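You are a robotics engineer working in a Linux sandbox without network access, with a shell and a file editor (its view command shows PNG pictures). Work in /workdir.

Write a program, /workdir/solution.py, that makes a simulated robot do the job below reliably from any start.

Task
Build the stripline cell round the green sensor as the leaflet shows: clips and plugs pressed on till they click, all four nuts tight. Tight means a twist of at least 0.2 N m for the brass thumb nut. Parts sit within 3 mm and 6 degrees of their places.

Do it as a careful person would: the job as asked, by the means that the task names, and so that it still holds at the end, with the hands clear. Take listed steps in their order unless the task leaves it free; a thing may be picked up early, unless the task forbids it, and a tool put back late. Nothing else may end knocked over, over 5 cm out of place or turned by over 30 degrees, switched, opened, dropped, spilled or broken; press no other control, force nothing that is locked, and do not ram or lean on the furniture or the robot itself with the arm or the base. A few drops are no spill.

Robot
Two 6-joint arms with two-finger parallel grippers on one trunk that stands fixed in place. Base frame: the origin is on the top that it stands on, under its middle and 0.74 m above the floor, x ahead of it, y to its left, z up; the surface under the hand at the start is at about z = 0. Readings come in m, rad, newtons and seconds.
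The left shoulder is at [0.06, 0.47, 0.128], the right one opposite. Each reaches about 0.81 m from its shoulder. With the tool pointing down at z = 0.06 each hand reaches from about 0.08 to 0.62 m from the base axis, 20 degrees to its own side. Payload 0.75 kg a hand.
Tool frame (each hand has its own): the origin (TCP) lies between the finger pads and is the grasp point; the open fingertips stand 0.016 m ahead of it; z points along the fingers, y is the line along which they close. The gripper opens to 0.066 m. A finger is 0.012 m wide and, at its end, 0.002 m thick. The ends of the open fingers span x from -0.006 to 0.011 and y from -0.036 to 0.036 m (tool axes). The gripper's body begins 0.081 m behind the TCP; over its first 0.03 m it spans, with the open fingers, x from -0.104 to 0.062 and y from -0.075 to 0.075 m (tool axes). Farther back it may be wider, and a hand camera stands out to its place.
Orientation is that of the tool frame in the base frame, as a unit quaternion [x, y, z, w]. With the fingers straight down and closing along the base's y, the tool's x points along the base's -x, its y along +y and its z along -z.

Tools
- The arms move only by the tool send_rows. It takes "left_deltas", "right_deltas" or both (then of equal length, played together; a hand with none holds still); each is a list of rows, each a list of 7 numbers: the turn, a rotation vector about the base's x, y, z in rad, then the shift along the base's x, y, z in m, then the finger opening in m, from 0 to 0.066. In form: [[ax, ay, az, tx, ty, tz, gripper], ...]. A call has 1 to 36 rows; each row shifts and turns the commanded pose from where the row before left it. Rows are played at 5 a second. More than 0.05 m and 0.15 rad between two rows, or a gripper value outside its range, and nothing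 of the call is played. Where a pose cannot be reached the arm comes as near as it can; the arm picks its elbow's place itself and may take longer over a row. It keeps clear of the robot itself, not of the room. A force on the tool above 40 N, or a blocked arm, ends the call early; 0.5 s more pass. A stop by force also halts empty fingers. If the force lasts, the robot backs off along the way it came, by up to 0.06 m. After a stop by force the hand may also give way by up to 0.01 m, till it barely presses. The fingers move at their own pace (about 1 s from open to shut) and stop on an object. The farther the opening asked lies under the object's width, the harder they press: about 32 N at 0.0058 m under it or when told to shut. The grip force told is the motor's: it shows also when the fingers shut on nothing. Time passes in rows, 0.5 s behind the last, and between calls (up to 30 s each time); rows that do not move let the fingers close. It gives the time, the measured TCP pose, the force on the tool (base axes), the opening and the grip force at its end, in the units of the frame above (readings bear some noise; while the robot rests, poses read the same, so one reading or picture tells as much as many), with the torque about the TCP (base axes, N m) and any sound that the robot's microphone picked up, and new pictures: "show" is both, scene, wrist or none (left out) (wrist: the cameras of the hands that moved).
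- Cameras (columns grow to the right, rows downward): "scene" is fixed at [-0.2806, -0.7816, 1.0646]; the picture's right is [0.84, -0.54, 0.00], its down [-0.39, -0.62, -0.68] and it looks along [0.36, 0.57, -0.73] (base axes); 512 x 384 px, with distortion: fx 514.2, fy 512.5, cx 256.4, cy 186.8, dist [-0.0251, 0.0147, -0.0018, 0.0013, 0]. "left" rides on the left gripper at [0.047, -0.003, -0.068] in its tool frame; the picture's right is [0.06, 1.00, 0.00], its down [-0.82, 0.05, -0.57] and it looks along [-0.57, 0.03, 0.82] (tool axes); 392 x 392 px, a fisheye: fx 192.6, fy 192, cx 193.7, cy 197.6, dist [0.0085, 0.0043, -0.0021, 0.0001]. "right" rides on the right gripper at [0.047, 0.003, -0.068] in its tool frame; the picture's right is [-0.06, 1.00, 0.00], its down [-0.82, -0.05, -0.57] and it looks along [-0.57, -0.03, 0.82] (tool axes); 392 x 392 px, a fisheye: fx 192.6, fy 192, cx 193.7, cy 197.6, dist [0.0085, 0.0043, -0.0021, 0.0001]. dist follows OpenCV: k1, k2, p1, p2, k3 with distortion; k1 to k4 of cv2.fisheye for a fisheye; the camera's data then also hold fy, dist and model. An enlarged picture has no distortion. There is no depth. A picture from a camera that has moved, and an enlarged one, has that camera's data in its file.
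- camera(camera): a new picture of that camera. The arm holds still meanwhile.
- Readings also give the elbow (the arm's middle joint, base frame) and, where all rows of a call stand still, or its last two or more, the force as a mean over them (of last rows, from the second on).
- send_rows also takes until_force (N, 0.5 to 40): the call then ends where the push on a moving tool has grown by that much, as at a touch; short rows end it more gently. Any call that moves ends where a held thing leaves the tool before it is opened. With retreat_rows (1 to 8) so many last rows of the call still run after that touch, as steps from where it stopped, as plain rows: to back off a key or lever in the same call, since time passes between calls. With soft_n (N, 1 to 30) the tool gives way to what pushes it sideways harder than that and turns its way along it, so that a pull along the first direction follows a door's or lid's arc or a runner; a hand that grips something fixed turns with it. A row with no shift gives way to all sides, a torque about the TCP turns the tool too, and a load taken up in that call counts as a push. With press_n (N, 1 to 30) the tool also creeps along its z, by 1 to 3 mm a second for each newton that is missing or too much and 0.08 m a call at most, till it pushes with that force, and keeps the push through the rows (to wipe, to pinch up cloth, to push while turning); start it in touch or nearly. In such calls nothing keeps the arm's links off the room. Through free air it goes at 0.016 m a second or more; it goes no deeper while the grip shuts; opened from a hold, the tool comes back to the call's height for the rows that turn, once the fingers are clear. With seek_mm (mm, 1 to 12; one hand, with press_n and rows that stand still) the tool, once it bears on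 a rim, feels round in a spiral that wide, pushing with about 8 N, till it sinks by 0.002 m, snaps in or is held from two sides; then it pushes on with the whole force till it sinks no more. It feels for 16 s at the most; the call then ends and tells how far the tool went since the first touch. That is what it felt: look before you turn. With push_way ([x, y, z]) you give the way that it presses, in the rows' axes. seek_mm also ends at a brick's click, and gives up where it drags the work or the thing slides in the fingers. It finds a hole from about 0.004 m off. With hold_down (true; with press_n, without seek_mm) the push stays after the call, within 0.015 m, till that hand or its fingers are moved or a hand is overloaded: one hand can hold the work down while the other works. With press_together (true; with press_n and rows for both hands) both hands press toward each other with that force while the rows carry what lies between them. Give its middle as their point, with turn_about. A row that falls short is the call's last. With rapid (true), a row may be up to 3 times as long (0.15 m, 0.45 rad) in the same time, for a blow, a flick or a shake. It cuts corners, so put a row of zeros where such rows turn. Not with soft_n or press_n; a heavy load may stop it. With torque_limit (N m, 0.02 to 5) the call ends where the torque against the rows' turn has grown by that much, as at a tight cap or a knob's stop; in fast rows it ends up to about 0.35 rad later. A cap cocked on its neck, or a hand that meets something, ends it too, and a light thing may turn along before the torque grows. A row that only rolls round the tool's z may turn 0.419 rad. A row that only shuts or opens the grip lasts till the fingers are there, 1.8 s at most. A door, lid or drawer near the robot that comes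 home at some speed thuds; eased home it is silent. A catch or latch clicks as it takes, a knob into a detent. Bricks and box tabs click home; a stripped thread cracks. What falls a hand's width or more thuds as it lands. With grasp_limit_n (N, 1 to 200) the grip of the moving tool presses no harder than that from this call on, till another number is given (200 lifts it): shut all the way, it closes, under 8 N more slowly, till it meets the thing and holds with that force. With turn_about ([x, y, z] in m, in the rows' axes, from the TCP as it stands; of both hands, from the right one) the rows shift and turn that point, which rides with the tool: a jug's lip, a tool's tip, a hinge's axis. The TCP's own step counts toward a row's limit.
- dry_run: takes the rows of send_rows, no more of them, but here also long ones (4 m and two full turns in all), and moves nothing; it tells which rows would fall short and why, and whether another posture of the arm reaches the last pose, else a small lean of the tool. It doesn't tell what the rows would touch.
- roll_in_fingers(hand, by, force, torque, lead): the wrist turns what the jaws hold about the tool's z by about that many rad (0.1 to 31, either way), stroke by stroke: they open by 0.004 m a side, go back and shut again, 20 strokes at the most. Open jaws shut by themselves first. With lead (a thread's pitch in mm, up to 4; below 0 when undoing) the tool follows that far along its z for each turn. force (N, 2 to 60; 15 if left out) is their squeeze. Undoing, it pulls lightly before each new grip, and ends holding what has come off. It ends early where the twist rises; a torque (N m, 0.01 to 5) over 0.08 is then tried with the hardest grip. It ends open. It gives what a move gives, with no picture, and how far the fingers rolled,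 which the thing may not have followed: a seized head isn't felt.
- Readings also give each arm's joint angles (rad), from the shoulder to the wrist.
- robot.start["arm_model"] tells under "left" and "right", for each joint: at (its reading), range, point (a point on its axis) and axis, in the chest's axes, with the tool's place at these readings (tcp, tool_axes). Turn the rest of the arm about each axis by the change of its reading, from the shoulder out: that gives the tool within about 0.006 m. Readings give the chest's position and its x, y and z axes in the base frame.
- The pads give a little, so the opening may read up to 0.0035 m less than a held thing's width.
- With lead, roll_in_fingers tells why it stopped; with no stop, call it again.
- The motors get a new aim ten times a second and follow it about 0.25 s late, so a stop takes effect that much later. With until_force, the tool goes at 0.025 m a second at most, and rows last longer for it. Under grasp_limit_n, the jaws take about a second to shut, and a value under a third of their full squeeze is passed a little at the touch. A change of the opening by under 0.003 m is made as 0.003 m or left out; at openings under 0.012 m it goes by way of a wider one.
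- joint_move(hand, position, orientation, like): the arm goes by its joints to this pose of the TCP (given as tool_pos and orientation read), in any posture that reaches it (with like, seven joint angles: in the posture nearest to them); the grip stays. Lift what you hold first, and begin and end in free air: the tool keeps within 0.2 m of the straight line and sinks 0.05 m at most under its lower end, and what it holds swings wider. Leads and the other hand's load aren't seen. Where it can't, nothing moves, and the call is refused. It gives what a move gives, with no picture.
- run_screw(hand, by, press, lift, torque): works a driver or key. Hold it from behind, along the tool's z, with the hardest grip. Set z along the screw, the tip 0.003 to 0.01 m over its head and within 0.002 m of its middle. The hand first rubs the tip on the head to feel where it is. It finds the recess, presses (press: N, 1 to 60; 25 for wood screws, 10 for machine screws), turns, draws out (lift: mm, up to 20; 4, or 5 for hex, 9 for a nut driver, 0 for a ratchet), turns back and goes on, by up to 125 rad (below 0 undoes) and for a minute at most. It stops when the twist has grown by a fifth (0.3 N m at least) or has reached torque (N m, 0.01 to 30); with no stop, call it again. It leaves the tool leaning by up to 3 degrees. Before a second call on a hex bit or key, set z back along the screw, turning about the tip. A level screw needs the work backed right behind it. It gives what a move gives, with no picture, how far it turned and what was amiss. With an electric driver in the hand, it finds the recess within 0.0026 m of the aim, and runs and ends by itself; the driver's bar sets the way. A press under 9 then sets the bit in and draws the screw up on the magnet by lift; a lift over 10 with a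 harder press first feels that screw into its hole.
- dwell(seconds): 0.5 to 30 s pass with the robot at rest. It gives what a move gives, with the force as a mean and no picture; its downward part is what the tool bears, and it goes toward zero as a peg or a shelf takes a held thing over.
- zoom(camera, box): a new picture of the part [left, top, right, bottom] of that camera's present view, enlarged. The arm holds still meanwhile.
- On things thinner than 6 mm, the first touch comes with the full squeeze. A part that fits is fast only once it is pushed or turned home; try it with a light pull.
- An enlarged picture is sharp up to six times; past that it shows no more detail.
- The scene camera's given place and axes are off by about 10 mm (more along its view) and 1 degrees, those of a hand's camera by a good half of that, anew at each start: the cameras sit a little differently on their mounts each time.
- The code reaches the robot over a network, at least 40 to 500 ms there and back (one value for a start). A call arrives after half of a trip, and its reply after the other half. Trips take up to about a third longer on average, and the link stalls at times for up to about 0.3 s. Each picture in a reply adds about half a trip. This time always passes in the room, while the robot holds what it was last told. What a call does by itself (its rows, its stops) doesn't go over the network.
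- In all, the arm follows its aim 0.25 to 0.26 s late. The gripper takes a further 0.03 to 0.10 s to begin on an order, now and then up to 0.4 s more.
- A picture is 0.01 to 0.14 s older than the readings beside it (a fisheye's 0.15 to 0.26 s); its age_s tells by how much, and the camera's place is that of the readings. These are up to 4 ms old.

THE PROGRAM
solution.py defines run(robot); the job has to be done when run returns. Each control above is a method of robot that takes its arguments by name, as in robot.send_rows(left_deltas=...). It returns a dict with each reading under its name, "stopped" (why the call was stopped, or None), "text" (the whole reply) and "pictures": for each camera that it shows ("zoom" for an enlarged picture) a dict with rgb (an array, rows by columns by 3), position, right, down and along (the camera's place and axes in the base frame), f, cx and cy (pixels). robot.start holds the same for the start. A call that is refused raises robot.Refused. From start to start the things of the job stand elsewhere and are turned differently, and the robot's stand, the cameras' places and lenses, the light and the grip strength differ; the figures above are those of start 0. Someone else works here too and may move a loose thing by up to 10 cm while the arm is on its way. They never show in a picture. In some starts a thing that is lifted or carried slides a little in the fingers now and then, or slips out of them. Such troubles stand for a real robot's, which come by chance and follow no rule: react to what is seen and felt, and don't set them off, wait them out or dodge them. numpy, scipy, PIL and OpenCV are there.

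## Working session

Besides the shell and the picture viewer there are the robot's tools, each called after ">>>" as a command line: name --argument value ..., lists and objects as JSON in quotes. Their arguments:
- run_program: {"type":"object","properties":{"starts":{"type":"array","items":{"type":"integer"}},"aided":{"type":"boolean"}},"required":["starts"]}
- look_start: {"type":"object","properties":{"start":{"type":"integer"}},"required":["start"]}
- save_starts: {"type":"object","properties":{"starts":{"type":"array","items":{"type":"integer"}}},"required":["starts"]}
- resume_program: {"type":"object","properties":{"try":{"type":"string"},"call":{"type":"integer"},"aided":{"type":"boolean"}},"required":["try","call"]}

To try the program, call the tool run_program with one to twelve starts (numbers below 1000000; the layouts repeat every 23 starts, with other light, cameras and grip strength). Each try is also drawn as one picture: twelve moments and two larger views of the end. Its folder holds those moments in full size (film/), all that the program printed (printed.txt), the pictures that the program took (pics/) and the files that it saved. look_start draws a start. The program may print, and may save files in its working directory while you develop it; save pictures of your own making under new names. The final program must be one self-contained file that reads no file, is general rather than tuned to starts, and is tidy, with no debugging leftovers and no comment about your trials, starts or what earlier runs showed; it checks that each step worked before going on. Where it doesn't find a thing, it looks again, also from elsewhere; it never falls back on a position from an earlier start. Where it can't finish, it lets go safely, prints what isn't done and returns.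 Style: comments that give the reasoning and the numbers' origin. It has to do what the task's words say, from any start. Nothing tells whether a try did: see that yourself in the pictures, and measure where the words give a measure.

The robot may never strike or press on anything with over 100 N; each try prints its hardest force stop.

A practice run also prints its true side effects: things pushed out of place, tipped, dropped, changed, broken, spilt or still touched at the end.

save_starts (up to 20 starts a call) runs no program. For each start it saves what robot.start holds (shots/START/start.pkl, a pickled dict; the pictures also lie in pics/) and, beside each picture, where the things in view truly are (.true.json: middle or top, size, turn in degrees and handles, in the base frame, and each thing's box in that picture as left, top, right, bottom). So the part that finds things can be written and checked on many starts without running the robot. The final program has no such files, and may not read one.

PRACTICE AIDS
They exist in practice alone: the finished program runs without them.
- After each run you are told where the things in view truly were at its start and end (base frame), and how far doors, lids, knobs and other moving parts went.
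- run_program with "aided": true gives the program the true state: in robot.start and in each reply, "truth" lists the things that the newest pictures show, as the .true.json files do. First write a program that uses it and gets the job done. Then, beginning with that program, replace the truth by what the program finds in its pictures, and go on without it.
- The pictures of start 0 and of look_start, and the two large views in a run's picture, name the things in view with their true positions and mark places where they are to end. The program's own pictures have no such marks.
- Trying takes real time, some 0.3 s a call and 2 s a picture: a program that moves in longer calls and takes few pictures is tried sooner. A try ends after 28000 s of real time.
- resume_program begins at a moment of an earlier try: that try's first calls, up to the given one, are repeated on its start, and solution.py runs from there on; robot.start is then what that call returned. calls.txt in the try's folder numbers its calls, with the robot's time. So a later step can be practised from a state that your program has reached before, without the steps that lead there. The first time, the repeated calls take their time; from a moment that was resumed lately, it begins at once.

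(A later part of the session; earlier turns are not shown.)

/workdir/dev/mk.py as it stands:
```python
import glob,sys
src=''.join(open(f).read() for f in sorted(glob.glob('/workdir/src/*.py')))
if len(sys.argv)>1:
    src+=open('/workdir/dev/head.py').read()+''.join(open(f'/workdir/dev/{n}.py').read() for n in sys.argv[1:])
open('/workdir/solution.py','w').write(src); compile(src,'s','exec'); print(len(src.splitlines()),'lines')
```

>>> run_program --starts '[2,3,6,7,12,14,15,16]'

```text
start 2: the program ran to its end; ended at 347 s after 189 calls; force stops 0; side effects: none; picture: runs/068_start2/film.png
truly, at the start (base frame, m): pillar middle [0.383, 0.279, 0.044], turned -174.0 degrees; pillar middle [0.389, 0.228, 0.044], turned -174.0 degrees; pillar middle [0.332, 0.274, 0.044], turned -174.0 degrees; pillar middle [0.337, 0.222, 0.044], turned -174.0 degrees; white insulator middle [0.157, 0.169, 0.017], turned -71.0 degrees; white insulator middle [0.466, 0.285, 0.017], turned 24.0 degrees; green sensor middle [0.498, -0.322, 0.009], turned -76.0 degrees; copper strip middle [0.474, 0.108, 0.013], turned -87.0 degrees; cell roof middle [0.498, -0.117, 0.026], turned 91.0 degrees; brass thumb nut middle [0.427, -0.392, 0.009], turned 47.0 degrees; brass thumb nut middle [0.309, -0.367, 0.009], turned 64.0 degrees; brass thumb nut middle [0.393, -0.185, 0.009], turned -63.0 degrees; brass thumb nut middle [0.178, -0.4, 0.009], turned 73.0 degrees; contact clip middle [0.402, 0.101, 0.008], turned 120.0 degrees; contact clip middle [0.401, 0.058, 0.008], turned -167.0 degrees; blue attenuator middle [0.156, -0.31, 0.009], turned -115.0 degrees
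truly, at the end (base frame, m): pillar middle [0.383, 0.279, 0.044], turned -174.0 degrees; pillar middle [0.389, 0.228, 0.044], turned -174.0 degrees; pillar middle [0.332, 0.274, 0.044], turned -174.0 degrees; pillar middle [0.337, 0.222, 0.044], turned -174.0 degrees; white insulator middle [0.284, -0.107, 0.029], turned 108.0 degrees; white insulator middle [0.279, 0.073, 0.029], turned 25.0 degrees; green sensor middle [0.281, -0.016, 0.021], turned -89.0 degrees; copper strip middle [0.281, -0.017, 0.047], turned -89.0 degrees; cell roof middle [0.498, -0.117, 0.026], turned 91.0 degrees; brass thumb nut middle [0.427, -0.392, 0.009], turned 47.0 degrees; brass thumb nut middle [0.309, -0.367, 0.009], turned 64.0 degrees; brass thumb nut middle [0.393, -0.185, 0.009], turned -63.0 degrees; brass thumb nut middle [0.178, -0.4, 0.009], turned 73.0 degrees; contact clip middle [0.402, 0.101, 0.008], turned 120.0 degrees; contact clip middle [0.401, 0.058, 0.008], turned -167.0 degrees; blue attenuator middle [0.156, -0.31, 0.009], turned -115.0 degrees
[144] Trouble: dropped
[188] The cell is built.

start 3: the program ran to its end; ended at 422 s after 209 calls; force stops 0; side effects: none; picture: runs/068_start3/film.png
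truly, at the start (base frame, m): pillar middle [0.39, 0.248, 0.044], turned 176.0 degrees; pillar middle [0.386, 0.196, 0.044], turned 176.0 degrees; pillar middle [0.338, 0.252, 0.044], turned 176.0 degrees; pillar middle [0.334, 0.2, 0.044], turned 176.0 degrees; white insulator middle [0.061, 0.158, 0.017], turned -33.0 degrees; white insulator middle [0.201, 0.326, 0.017], turned 30.0 degrees; green sensor middle [0.263, -0.404, 0.009], turned 0.0 degrees; copper strip middle [0.492, 0.129, 0.013], turned -102.0 degrees; cell roof middle [0.475, -0.109, 0.026], turned -92.0 degrees; brass thumb nut middle [0.431, -0.315, 0.009], turned 41.0 degrees; brass thumb nut middle [0.247, -0.25, 0.017], turned -19.0 degrees; brass thumb nut middle [0.426, -0.37, 0.009], turned -89.0 degrees; brass thumb nut middle [0.139, -0.191, 0.009], turned -165.0 degrees; contact clip middle [0.106, 0.243, 0.008], turned -86.0 degrees; contact clip middle [0.434, 0.338, 0.008], turned 78.0 degrees; blue attenuator middle [0.067, -0.234, 0.009], turned 36.0 degrees
truly, at the end (base frame, m): white insulator middle [0.285, 0.07, 0.029], turned -31.0 degrees; white insulator middle [0.285, -0.11, 0.029], turned -135.0 degrees; green sensor middle [0.285, -0.02, 0.021], turned 89.0 degrees; copper strip middle [0.285, -0.02, 0.047], turned 90.0 degrees; cell roof middle [0.475, -0.109, 0.026], turned -92.0 degrees; brass thumb nut middle [0.431, -0.315, 0.009], turned 41.0 degrees; brass thumb nut middle [0.247, -0.25, 0.017], turned -19.0 degrees; brass thumb nut middle [0.426, -0.37, 0.009], turned -89.0 degrees; brass thumb nut middle [0.139, -0.191, 0.009], turned -165.0 degrees; contact clip middle [0.106, 0.243, 0.008], turned -86.0 degrees; blue attenuator middle [0.067, -0.234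, 0.009], turned 36.0 degrees; red load middle [0.12, -0.274, 0.009], turned -84.0 degrees; coaxial plug holder middle [0.35, -0.27, 0.007], turned -90.0 degrees; brass nut board middle [0.26, -0.268, 0.004], turned -91.0 degrees; cell parts board middle [0.31, 0.228, 0.01], turned -94.0 degrees; septum rest middle [0.492, 0.129, 0.006], turned -102.0 degrees
[128] Trouble: dropped
[156] Trouble: the left arm stopped: stopped in row 10 (left hand): the held thing left the tool
[208] The cell is built.

start 6: the program ran to its end; ended at 425 s after 226 calls; force stops 0; side effects: none; picture: runs/068_start6/film.png
truly, at the start (base frame, m): pillar middle [0.379, 0.249, 0.044], turned -177.0 degrees; pillar middle [0.382, 0.198, 0.044], turned -177.0 degrees; pillar middle [0.327, 0.247, 0.044], turned -177.0 degrees; pillar middle [0.33, 0.195, 0.044], turned -177.0 degrees; white insulator middle [0.398, 0.34, 0.017], turned -78.0 degrees; white insulator middle [0.52, 0.018, 0.017], turned -165.0 degrees; green sensor middle [0.426, -0.249, 0.009], turned -101.0 degrees; copper strip middle [0.457, 0.115, 0.013], turned -90.0 degrees; cell roof middle [0.502, 0.156, 0.024], turned 88.0 degrees; brass thumb nut middle [0.496, -0.156, 0.009], turned 24.0 degrees; brass thumb nut middle [0.194, -0.379, 0.009], turned -22.0 degrees; brass thumb nut middle [0.492, -0.319, 0.009], turned 71.0 degrees; brass thumb nut middle [0.183, -0.268, 0.012], turned -103.0 degrees; contact clip middle [0.153, 0.285, 0.008], turned 3.0 degrees; contact clip middle [0.3, 0.307, 0.008], turned 179.0 degrees; blue attenuator middle [0.119, -0.037, 0.009], turned -159.0 degrees
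truly, at the end (base frame, m): pillar middle [0.379, 0.249, 0.044], turned -177.0 degrees; pillar middle [0.382, 0.198, 0.044], turned -177.0 degrees; pillar middle [0.327, 0.247, 0.044], turned -177.0 degrees; pillar middle [0.33, 0.195, 0.044], turned -177.0 degrees; white insulator middle [0.285, 0.07, 0.029], turned -78.0 degrees; white insulator middle [0.285, -0.11, 0.029], turned -124.0 degrees; copper strip middle [0.285, -0.021, 0.047], turned -90.0 degrees; cell roof middle [0.495, 0.32, 0.014], turned 151.0 degrees; brass thumb nut middle [0.496, -0.156, 0.009], turned 24.0 degrees; brass thumb nut middle [0.194, -0.379, 0.009], turned -22.0 degrees; brass thumb nut middle [0.492, -0.319, 0.009], turned 71.0 degrees; brass thumb nut middle [0.183, -0.268, 0.012], turned -103.0 degrees; contact clip middle [0.153, 0.285, 0.008], turned 3.0 degrees; blue attenuator middle [0.119, -0.037, 0.009], turned -159.0 degrees; coaxial plug holder middle [0.35, -0.27, 0.007], turned -90.0 degrees; brass nut board middle [0.261, -0.265, 0.004], turned -96.0 degrees
[180] Trouble: dropped
[225] The cell is built.

start 7: the program ran to its end; ended at 338 s after 177 calls; force stops 0; side effects: none; picture: runs/068_start7/film.png
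truly, at the start (base frame, m): pillar middle [0.378, 0.256, 0.044], turned 180.0 degrees; pillar middle [0.378, 0.204, 0.044], turned 180.0 degrees; pillar middle [0.326, 0.256, 0.044], turned 180.0 degrees; pillar middle [0.326, 0.204, 0.044], turned 180.0 degrees; white insulator middle [0.112, 0.222, 0.017], turned -40.0 degrees; white insulator middle [0.157, 0.246, 0.017], turned 151.0 degrees; green sensor middle [0.55, -0.274, 0.009], turned 158.0 degrees; copper strip middle [0.509, 0.123, 0.013], turned -92.0 degrees; cell roof middle [0.492, -0.117, 0.026], turned -81.0 degrees; brass thumb nut middle [0.033, -0.246, 0.009], turned -169.0 degrees; brass thumb nut middle [0.472, -0.361, 0.009], turned 147.0 degrees; brass thumb nut middle [0.257, -0.422, 0.009], turned 98.0 degrees; brass thumb nut middle [0.121, -0.096, 0.009], turned -100.0 degrees; contact clip middle [0.439, 0.31, 0.008], turned -3.0 degrees; contact clip middle [0.207, 0.306, 0.008], turned 45.0 degrees; blue attenuator middle [0.115, -0.304, 0.009], turned 41.0 degrees
truly, at the end (base frame, m): pillar middle [0.378, 0.256, 0.044], turned 180.0 degrees; pillar middle [0.378, 0.204, 0.044], turned 180.0 degrees; pillar middle [0.326, 0.256, 0.044], turned 180.0 degrees; pillar middle [0.326, 0.204, 0.044], turned 180.0 degrees; white insulator middle [0.284, -0.11, 0.029], turned 13.0 degrees; green sensor middle [0.284, -0.02, 0.021], turned -89.0 degrees; copper strip middle [0.284, -0.019, 0.047], turned -90.0 degrees; cell roof middle [0.492, -0.117, 0.026], turned -81.0 degrees; brass thumb nut middle [0.033, -0.246, 0.009], turned -169.0 degrees; brass thumb nut middle [0.472, -0.361, 0.009], turned 147.0 degrees; brass thumb nut middle [0.257, -0.422, 0.009], turned 98.0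 degrees; brass thumb nut middle [0.121, -0.096, 0.009], turned -100.0 degrees; blue attenuator middle [0.115, -0.304, 0.009], turned 41.0 degrees; red load middle [0.452, -0.301, 0.009], turned 122.0 degrees; coaxial plug holder middle [0.35, -0.27, 0.007], turned -90.0 degrees; brass nut board middle [0.244, -0.271, 0.004], turned -95.0 degrees
[130] Trouble: dropped
[176] The cell is built.

start 12: the program ran to its end; ended at 1073 s after 506 calls; force stops 0; side effects: none; picture: runs/068_start12/film.png
truly, at the start (base frame, m): pillar middle [0.378, 0.256, 0.044], turned 180.0 degrees; pillar middle [0.378, 0.204, 0.044], turned 180.0 degrees; pillar middle [0.326, 0.256, 0.044], turned 180.0 degrees; pillar middle [0.326, 0.204, 0.044], turned 180.0 degrees; white insulator middle [0.058, 0.156, 0.017], turned 130.0 degrees; white insulator middle [0.298, 0.383, 0.017], turned -82.0 degrees; green sensor middle [0.485, -0.264, 0.009], turned 169.0 degrees; copper strip middle [0.488, 0.121, 0.013], turned -93.0 degrees; cell roof middle [0.485, -0.106, 0.026], turned -89.0 degrees; brass thumb nut middle [0.339, -0.37, 0.009], turned 88.0 degrees; brass thumb nut middle [0.443, -0.393, 0.009], turned -161.0 degrees; brass thumb nut middle [0.407, -0.266, 0.009], turned -19.0 degrees; brass thumb nut middle [0.088, -0.172, 0.009], turned 138.0 degrees; contact clip middle [0.431, 0.298, 0.008], turned 150.0 degrees; contact clip middle [0.054, 0.278, 0.008], turned 112.0 degrees; blue attenuator middle [0.135, -0.076, 0.009], turned -16.0 degrees
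truly, at the end (base frame, m): pillar middle [0.378, 0.256, 0.044], turned 180.0 degrees; pillar middle [0.378, 0.204, 0.044], turned 180.0 degrees; pillar middle [0.326, 0.256, 0.044], turned 180.0 degrees; pillar middle [0.326, 0.204, 0.044], turned 180.0 degrees; white insulator middle [0.279, -0.104, 0.029], turned 138.0 degrees; white insulator middle [0.267, 0.075, 0.029], turned -154.0 degrees; green sensor middle [0.272, -0.014, 0.021], turned -86.0 degrees; copper strip middle [0.266, 0.113, 0.035], turned -118.0 degrees; cell roof middle [0.485, -0.106, 0.026], turned -89.0 degrees; brass thumb nut middle [0.339, -0.37, 0.009], turned 88.0 degrees; brass thumb nut middle [0.443, -0.393, 0.009], turned -161.0 degrees; brass thumb nut middle [0.407, -0.266, 0.009], turned -19.0 degrees; brass thumb nut middle [0.088, -0.172, 0.009], turned 138.0 degrees; contact clip middle [0.054, 0.278, 0.008], turned 112.0 degrees; blue attenuator middle [0.135, -0.076, 0.009], turned -16.0 degrees; red load middle [0.244, -0.415, 0.009], turned -106.0 degrees
[181] Trouble: dropped
[198] Trouble: the left arm stopped: stopped in row 4 (left hand): the held thing left the tool;
[229] Trouble: the left arm stopped: stopped in row 13 (left hand): the held thing left the tool
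[280] Trouble: no strip is to be seen
[330] Trouble: no strip is to be seen
[351] Trouble: the strip lay where it couldn't be taken
[373] Trouble: the strip lay where it couldn't be taken
[386] Trouble: the strip lies where it can't be taken
[388] Trouble: the strip lay where it couldn't be taken
[411] Trouble: the strip lay where it couldn't be taken
[434] Trouble: the strip lay where it couldn't be taken
[458] Trouble: the strip lay where it couldn't be taken
[482] Trouble: the strip lay where it couldn't be taken
[503] Trouble: the strip lay where it couldn't be taken
[505] Not done: strip

start 14: the program ran to its end; ended at 374 s after 208 calls; force stops 0; side effects: none; picture: runs/068_start14/film.png
truly, at the start (base frame, m): pillar middle [0.333, 0.243, 0.044], turned -179.0 degrees; pillar middle [0.334, 0.191, 0.044], turned -179.0 degrees; pillar middle [0.281, 0.242, 0.044], turned -179.0 degrees; pillar middle [0.282, 0.19, 0.044], turned -179.0 degrees; white insulator middle [0.227, 0.32, 0.017], turned -43.0 degrees; white insulator middle [0.166, 0.116, 0.017], turned 111.0 degrees; green sensor middle [0.041, -0.122, 0.009], turned -94.0 degrees; copper strip middle [0.498, 0.124, 0.013], turned -96.0 degrees; cell roof middle [0.479, -0.14, 0.026], turned -99.0 degrees; brass thumb nut middle [0.162, -0.014, 0.009], turned -86.0 degrees; brass thumb nut middle [0.51, -0.351, 0.009], turned -60.0 degrees; brass thumb nut middle [0.396, -0.348, 0.009], turned 29.0 degrees; brass thumb nut middle [0.156, -0.373, 0.009], turned 80.0 degrees; contact clip middle [0.184, 0.204, 0.016], turned -104.0 degrees; contact clip middle [0.409, 0.271, 0.008], turned 53.0 degrees; blue attenuator middle [0.215, -0.369, 0.009], turned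 -179.0 degrees
truly, at the end (base frame, m): pillar middle [0.333, 0.243, 0.044], turned -179.0 degrees; pillar middle [0.334, 0.191, 0.044], turned -179.0 degrees; pillar middle [0.281, 0.242, 0.044], turned -179.0 degrees; pillar middle [0.282, 0.19, 0.044], turned -179.0 degrees; white insulator middle [0.284, -0.109, 0.029], turned 96.0 degrees; white insulator middle [0.282, 0.071, 0.029], turned 95.0 degrees; copper strip middle [0.283, -0.018, 0.047], turned -89.0 degrees; cell roof middle [0.479, -0.14, 0.026], turned -99.0 degrees; brass thumb nut middle [0.162, -0.014, 0.009], turned -86.0 degrees; brass thumb nut middle [0.51, -0.351, 0.009], turned -60.0 degrees; brass thumb nut middle [0.396, -0.348, 0.009], turned 29.0 degrees; brass thumb nut middle [0.156, -0.373, 0.009], turned 80.0 degrees; contact clip middle [0.184, 0.204, 0.016], turned -104.0 degrees; contact clip middle [0.409, 0.271, 0.008], turned 53.0 degrees; blue attenuator middle [0.215, -0.369, 0.009], turned -179.0 degrees; red load middle [0.28, -0.427, 0.009], turned -82.0 degrees
[152] Trouble: dropped
[207] The cell is built.

start 15: the program ran to its end; ended at 1051 s after 468 calls; force stops 0; side effects: none; picture: runs/068_start15/film.png
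truly, at the start (base frame, m): pillar middle [0.252, 0.25, 0.044], turned -178.0 degrees; pillar middle [0.254, 0.198, 0.044], turned -178.0 degrees; pillar middle [0.2, 0.248, 0.044], turned -178.0 degrees; pillar middle [0.202, 0.196, 0.044], turned -178.0 degrees; white insulator middle [-0.009, 0.202, 0.017], turned 143.0 degrees; white insulator middle [0.353, 0.335, 0.017], turned -113.0 degrees; green sensor middle [0.3, -0.39, 0.009], turned -84.0 degrees; copper strip middle [0.403, 0.122, 0.013], turned -77.0 degrees; cell roof middle [0.357, -0.162, 0.026], turned -88.0 degrees; brass thumb nut middle [0.348, -0.318, 0.009], turned -35.0 degrees; brass thumb nut middle [0.003, -0.212, 0.009], turned -135.0 degrees; brass thumb nut middle [0.033, -0.085, 0.009], turned -3.0 degrees; brass thumb nut middle [0.189, -0.372, 0.009], turned 163.0 degrees; contact clip middle [0.165, 0.256, 0.016], turned 0.0 degrees; contact clip middle [0.301, 0.179, 0.008], turned -7.0 degrees; blue attenuator middle [0.067, -0.314, 0.009], turned -116.0 degrees
truly, at the end (base frame, m): pillar middle [0.252, 0.25, 0.044], turned -178.0 degrees; pillar middle [0.254, 0.198, 0.044], turned -178.0 degrees; pillar middle [0.2, 0.248, 0.044], turned -178.0 degrees; pillar middle [0.202, 0.196, 0.044], turned -178.0 degrees; white insulator middle [0.185, -0.11, 0.029], turned -23.0 degrees; white insulator middle [0.185, 0.07, 0.029], turned -117.0 degrees; green sensor middle [0.186, -0.019, 0.021], turned 90.0 degrees; copper strip middle [0.223, 0.009, 0.031], turned -87.0 degrees; cell roof middle [0.357, -0.162, 0.026], turned -88.0 degrees; brass thumb nut middle [0.348, -0.318, 0.009], turned -35.0 degrees; brass thumb nut middle [0.003, -0.212, 0.009], turned -135.0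 degrees; brass thumb nut middle [0.033, -0.085, 0.009], turned -3.0 degrees; brass thumb nut middle [0.189, -0.372, 0.009], turned 163.0 degrees; contact clip middle [0.165, 0.256, 0.016], turned 0.0 degrees; contact clip middle [0.301, 0.179, 0.008], turned -7.0 degrees; blue attenuator middle [0.067, -0.314, 0.009], turned -116.0 degrees
[129] Trouble: dropped
[152] Trouble: the fingers did not get the strip
[178] Trouble: the strip lay where it couldn't be taken
[205] Trouble: the strip lay where it couldn't be taken
[230] Trouble: the strip lay where it couldn't be taken
[261] Trouble: the strip lay where it couldn't be taken
[287] Trouble: the strip lay where it couldn't be taken
[315] Trouble: the strip lay where it couldn't be taken
[340] Trouble: the strip lay where it couldn't be taken
[364] Trouble: the strip lay where it couldn't be taken
[389] Trouble: the strip lay where it couldn't be taken
[415] Trouble: the strip lay where it couldn't be taken
[440] Trouble: the strip lay where it couldn't be taken
[465] Trouble: the strip lay where it couldn't be taken
[467] Not done: strip

start 16: the program ran to its end; ended at 920 s after 482 calls; force stops 0; side effects: none; picture: runs/068_start16/film.png
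truly, at the start (base frame, m): pillar middle [0.262, 0.268, 0.044], turned 178.0 degrees; pillar middle [0.26, 0.216, 0.044], turned 178.0 degrees; pillar middle [0.211, 0.27, 0.044], turned 178.0 degrees; pillar middle [0.208, 0.218, 0.044], turned 178.0 degrees; white insulator middle [0.449, 0.218, 0.017], turned -21.0 degrees; white insulator middle [0.464, 0.165, 0.017], turned 108.0 degrees; green sensor middle [0.329, -0.37, 0.009], turned -133.0 degrees; copper strip middle [0.357, 0.115, 0.013], turned -90.0 degrees; cell roof middle [0.378, -0.023, 0.026], turned -111.0 degrees; brass thumb nut middle [0.433, -0.176, 0.009], turned -125.0 degrees; brass thumb nut middle [0.299, -0.261, 0.009], turned -105.0 degrees; brass thumb nut middle [0.425, -0.288, 0.009], turned -46.0 degrees; brass thumb nut middle [0.024, -0.207, 0.009], turned 123.0 degrees; contact clip middle [-0.098, 0.115, 0.008], turned 3.0 degrees; contact clip middle [0.07, 0.045, 0.008], turned 161.0 degrees; blue attenuator middle [0.367, -0.231, 0.009], turned 155.0 degrees
truly, at the end (base frame, m): pillar middle [0.262, 0.268, 0.044], turned 178.0 degrees; pillar middle [0.26, 0.216, 0.044], turned 178.0 degrees; pillar middle [0.211, 0.27, 0.044], turned 178.0 degrees; pillar middle [0.208, 0.218, 0.044], turned 178.0 degrees; white insulator middle [0.185, -0.11, 0.029], turned 84.0 degrees; copper strip middle [0.184, -0.019, 0.047], turned 90.0 degrees; cell roof middle [0.381, -0.374, 0.014], turned 151.0 degrees; brass thumb nut middle [0.433, -0.176, 0.009], turned -125.0 degrees; brass thumb nut middle [0.299, -0.261, 0.009], turned -105.0 degrees; brass thumb nut middle [0.425, -0.288, 0.009], turned -46.0 degrees; brass thumb nut middle [0.024, -0.207, 0.009], turned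 123.0 degrees; contact clip middle [-0.098, 0.115, 0.008], turned 3.0 degrees; contact clip middle [0.07, 0.045, 0.008], turned 161.0 degrees; blue attenuator middle [0.367, -0.231, 0.009], turned 155.0 degrees; red load middle [0.247, -0.353, 0.009], turned -136.0 degrees; coaxial plug holder middle [0.25, -0.27, 0.007], turned -90.0 degrees
[169] Trouble: dropped
[188] Trouble: the left arm stopped: stopped in row 4 (left hand): the held thing left the tool;
[217] Trouble: the fingers did not get the strip
[246] Trouble: the fingers did not get the strip
[276] Trouble: the left arm stopped: stopped in row 4 (left hand): the held thing left the tool;
[335] Trouble: the left arm stopped: stopped in row 3 (left hand): the held thing left the tool;
[367] Trouble: the left arm stopped: stopped in row 3 (left hand): the held thing left the tool;
[381] Trouble: the strip lies where it can't be taken
[394] Trouble: the strip lay where it couldn't be taken
[424] Trouble: the left arm stopped: stopped in row 13 (left hand): the held thing left the tool
[446] Trouble: the strip lay where it couldn't be taken
[481] The cell is built.
```

```bash
cd /workdir && python dev/mk.py && wc -l solution.py && python dev/lint.py; grep -nE '^.{121,}$' src/*.py; head -60 solution.py
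```

```text
2571 lines
2571 solution.py
unused def run
unused arg edges eye
unused arg edges step
long Counter()
"""Builds the stripline cell round the green sensor, step by step as its leaflet shows.

The arms are soft, and their readings are some millimetres and degrees off, while the parts have only 0.3 mm of play.
So the program works by sight and touch:
  1. It learns each arm's errors from views of the base plate, and finds the loose parts by fitting their shapes to
     the edges in the hand cameras' pictures.
  2. It looks at each part again just before it grips it, and measures it in the fingers, and the plate, just before
     it puts it on. Light taps find the last millimetre.
  3. It checks each step: a seated part by a look, a clip or plug by its click, a nut by its twist. After a trouble
     it looks for the part anew and tries again.
"""
import contextlib
import copy
import functools
import itertools
import re

import cv2
import numpy as np
from scipy import ndimage
from scipy.spatial import ConvexHull
from scipy.spatial.transform import Rotation


# ---------------------------------------------------------------------------------------------
# Poses are 4 x 4 matrices, alone or stacked. Lengths are in metres and angles in radians.

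X, Y, Z = np.eye(3)
MM, DEG = 0.001, np.pi / 180
AROUND = np.vstack([np.eye(3), -np.eye(3)])
norm = np.linalg.norm


def unit(v):
    v = np.asarray(v, float)
    return v / np.maximum(norm(v, axis=-1, keepdims=True), 1e-12)


def turn(vector):
    return Rotation.from_rotvec(np.array(vector, float).reshape(-1, 3)).as_matrix().reshape(np.shape(vector) + (3,))


def about(axis, angle):
    return turn(np.multiply.outer(angle, axis))


def frame(R=np.eye(3), p=np.zeros(3)):
    T = np.zeros(np.broadcast_shapes(np.shape(R)[:-2], np.shape(p)[:-1]) + (4, 4))
    T[..., :3, :3], T[..., :3, 3], T[..., 3, 3] = R, p, 1
    return T


def flat(x, y, z=0.0, yaw=0.0):
    return frame(about(Z, yaw), [x, y, z])


def inverse(T):
    back = np.swapaxes(T[..., :3, :3], -1, -2)
    return frame(back, -(back @ T[..., :3, 3:])[..., 0])
```

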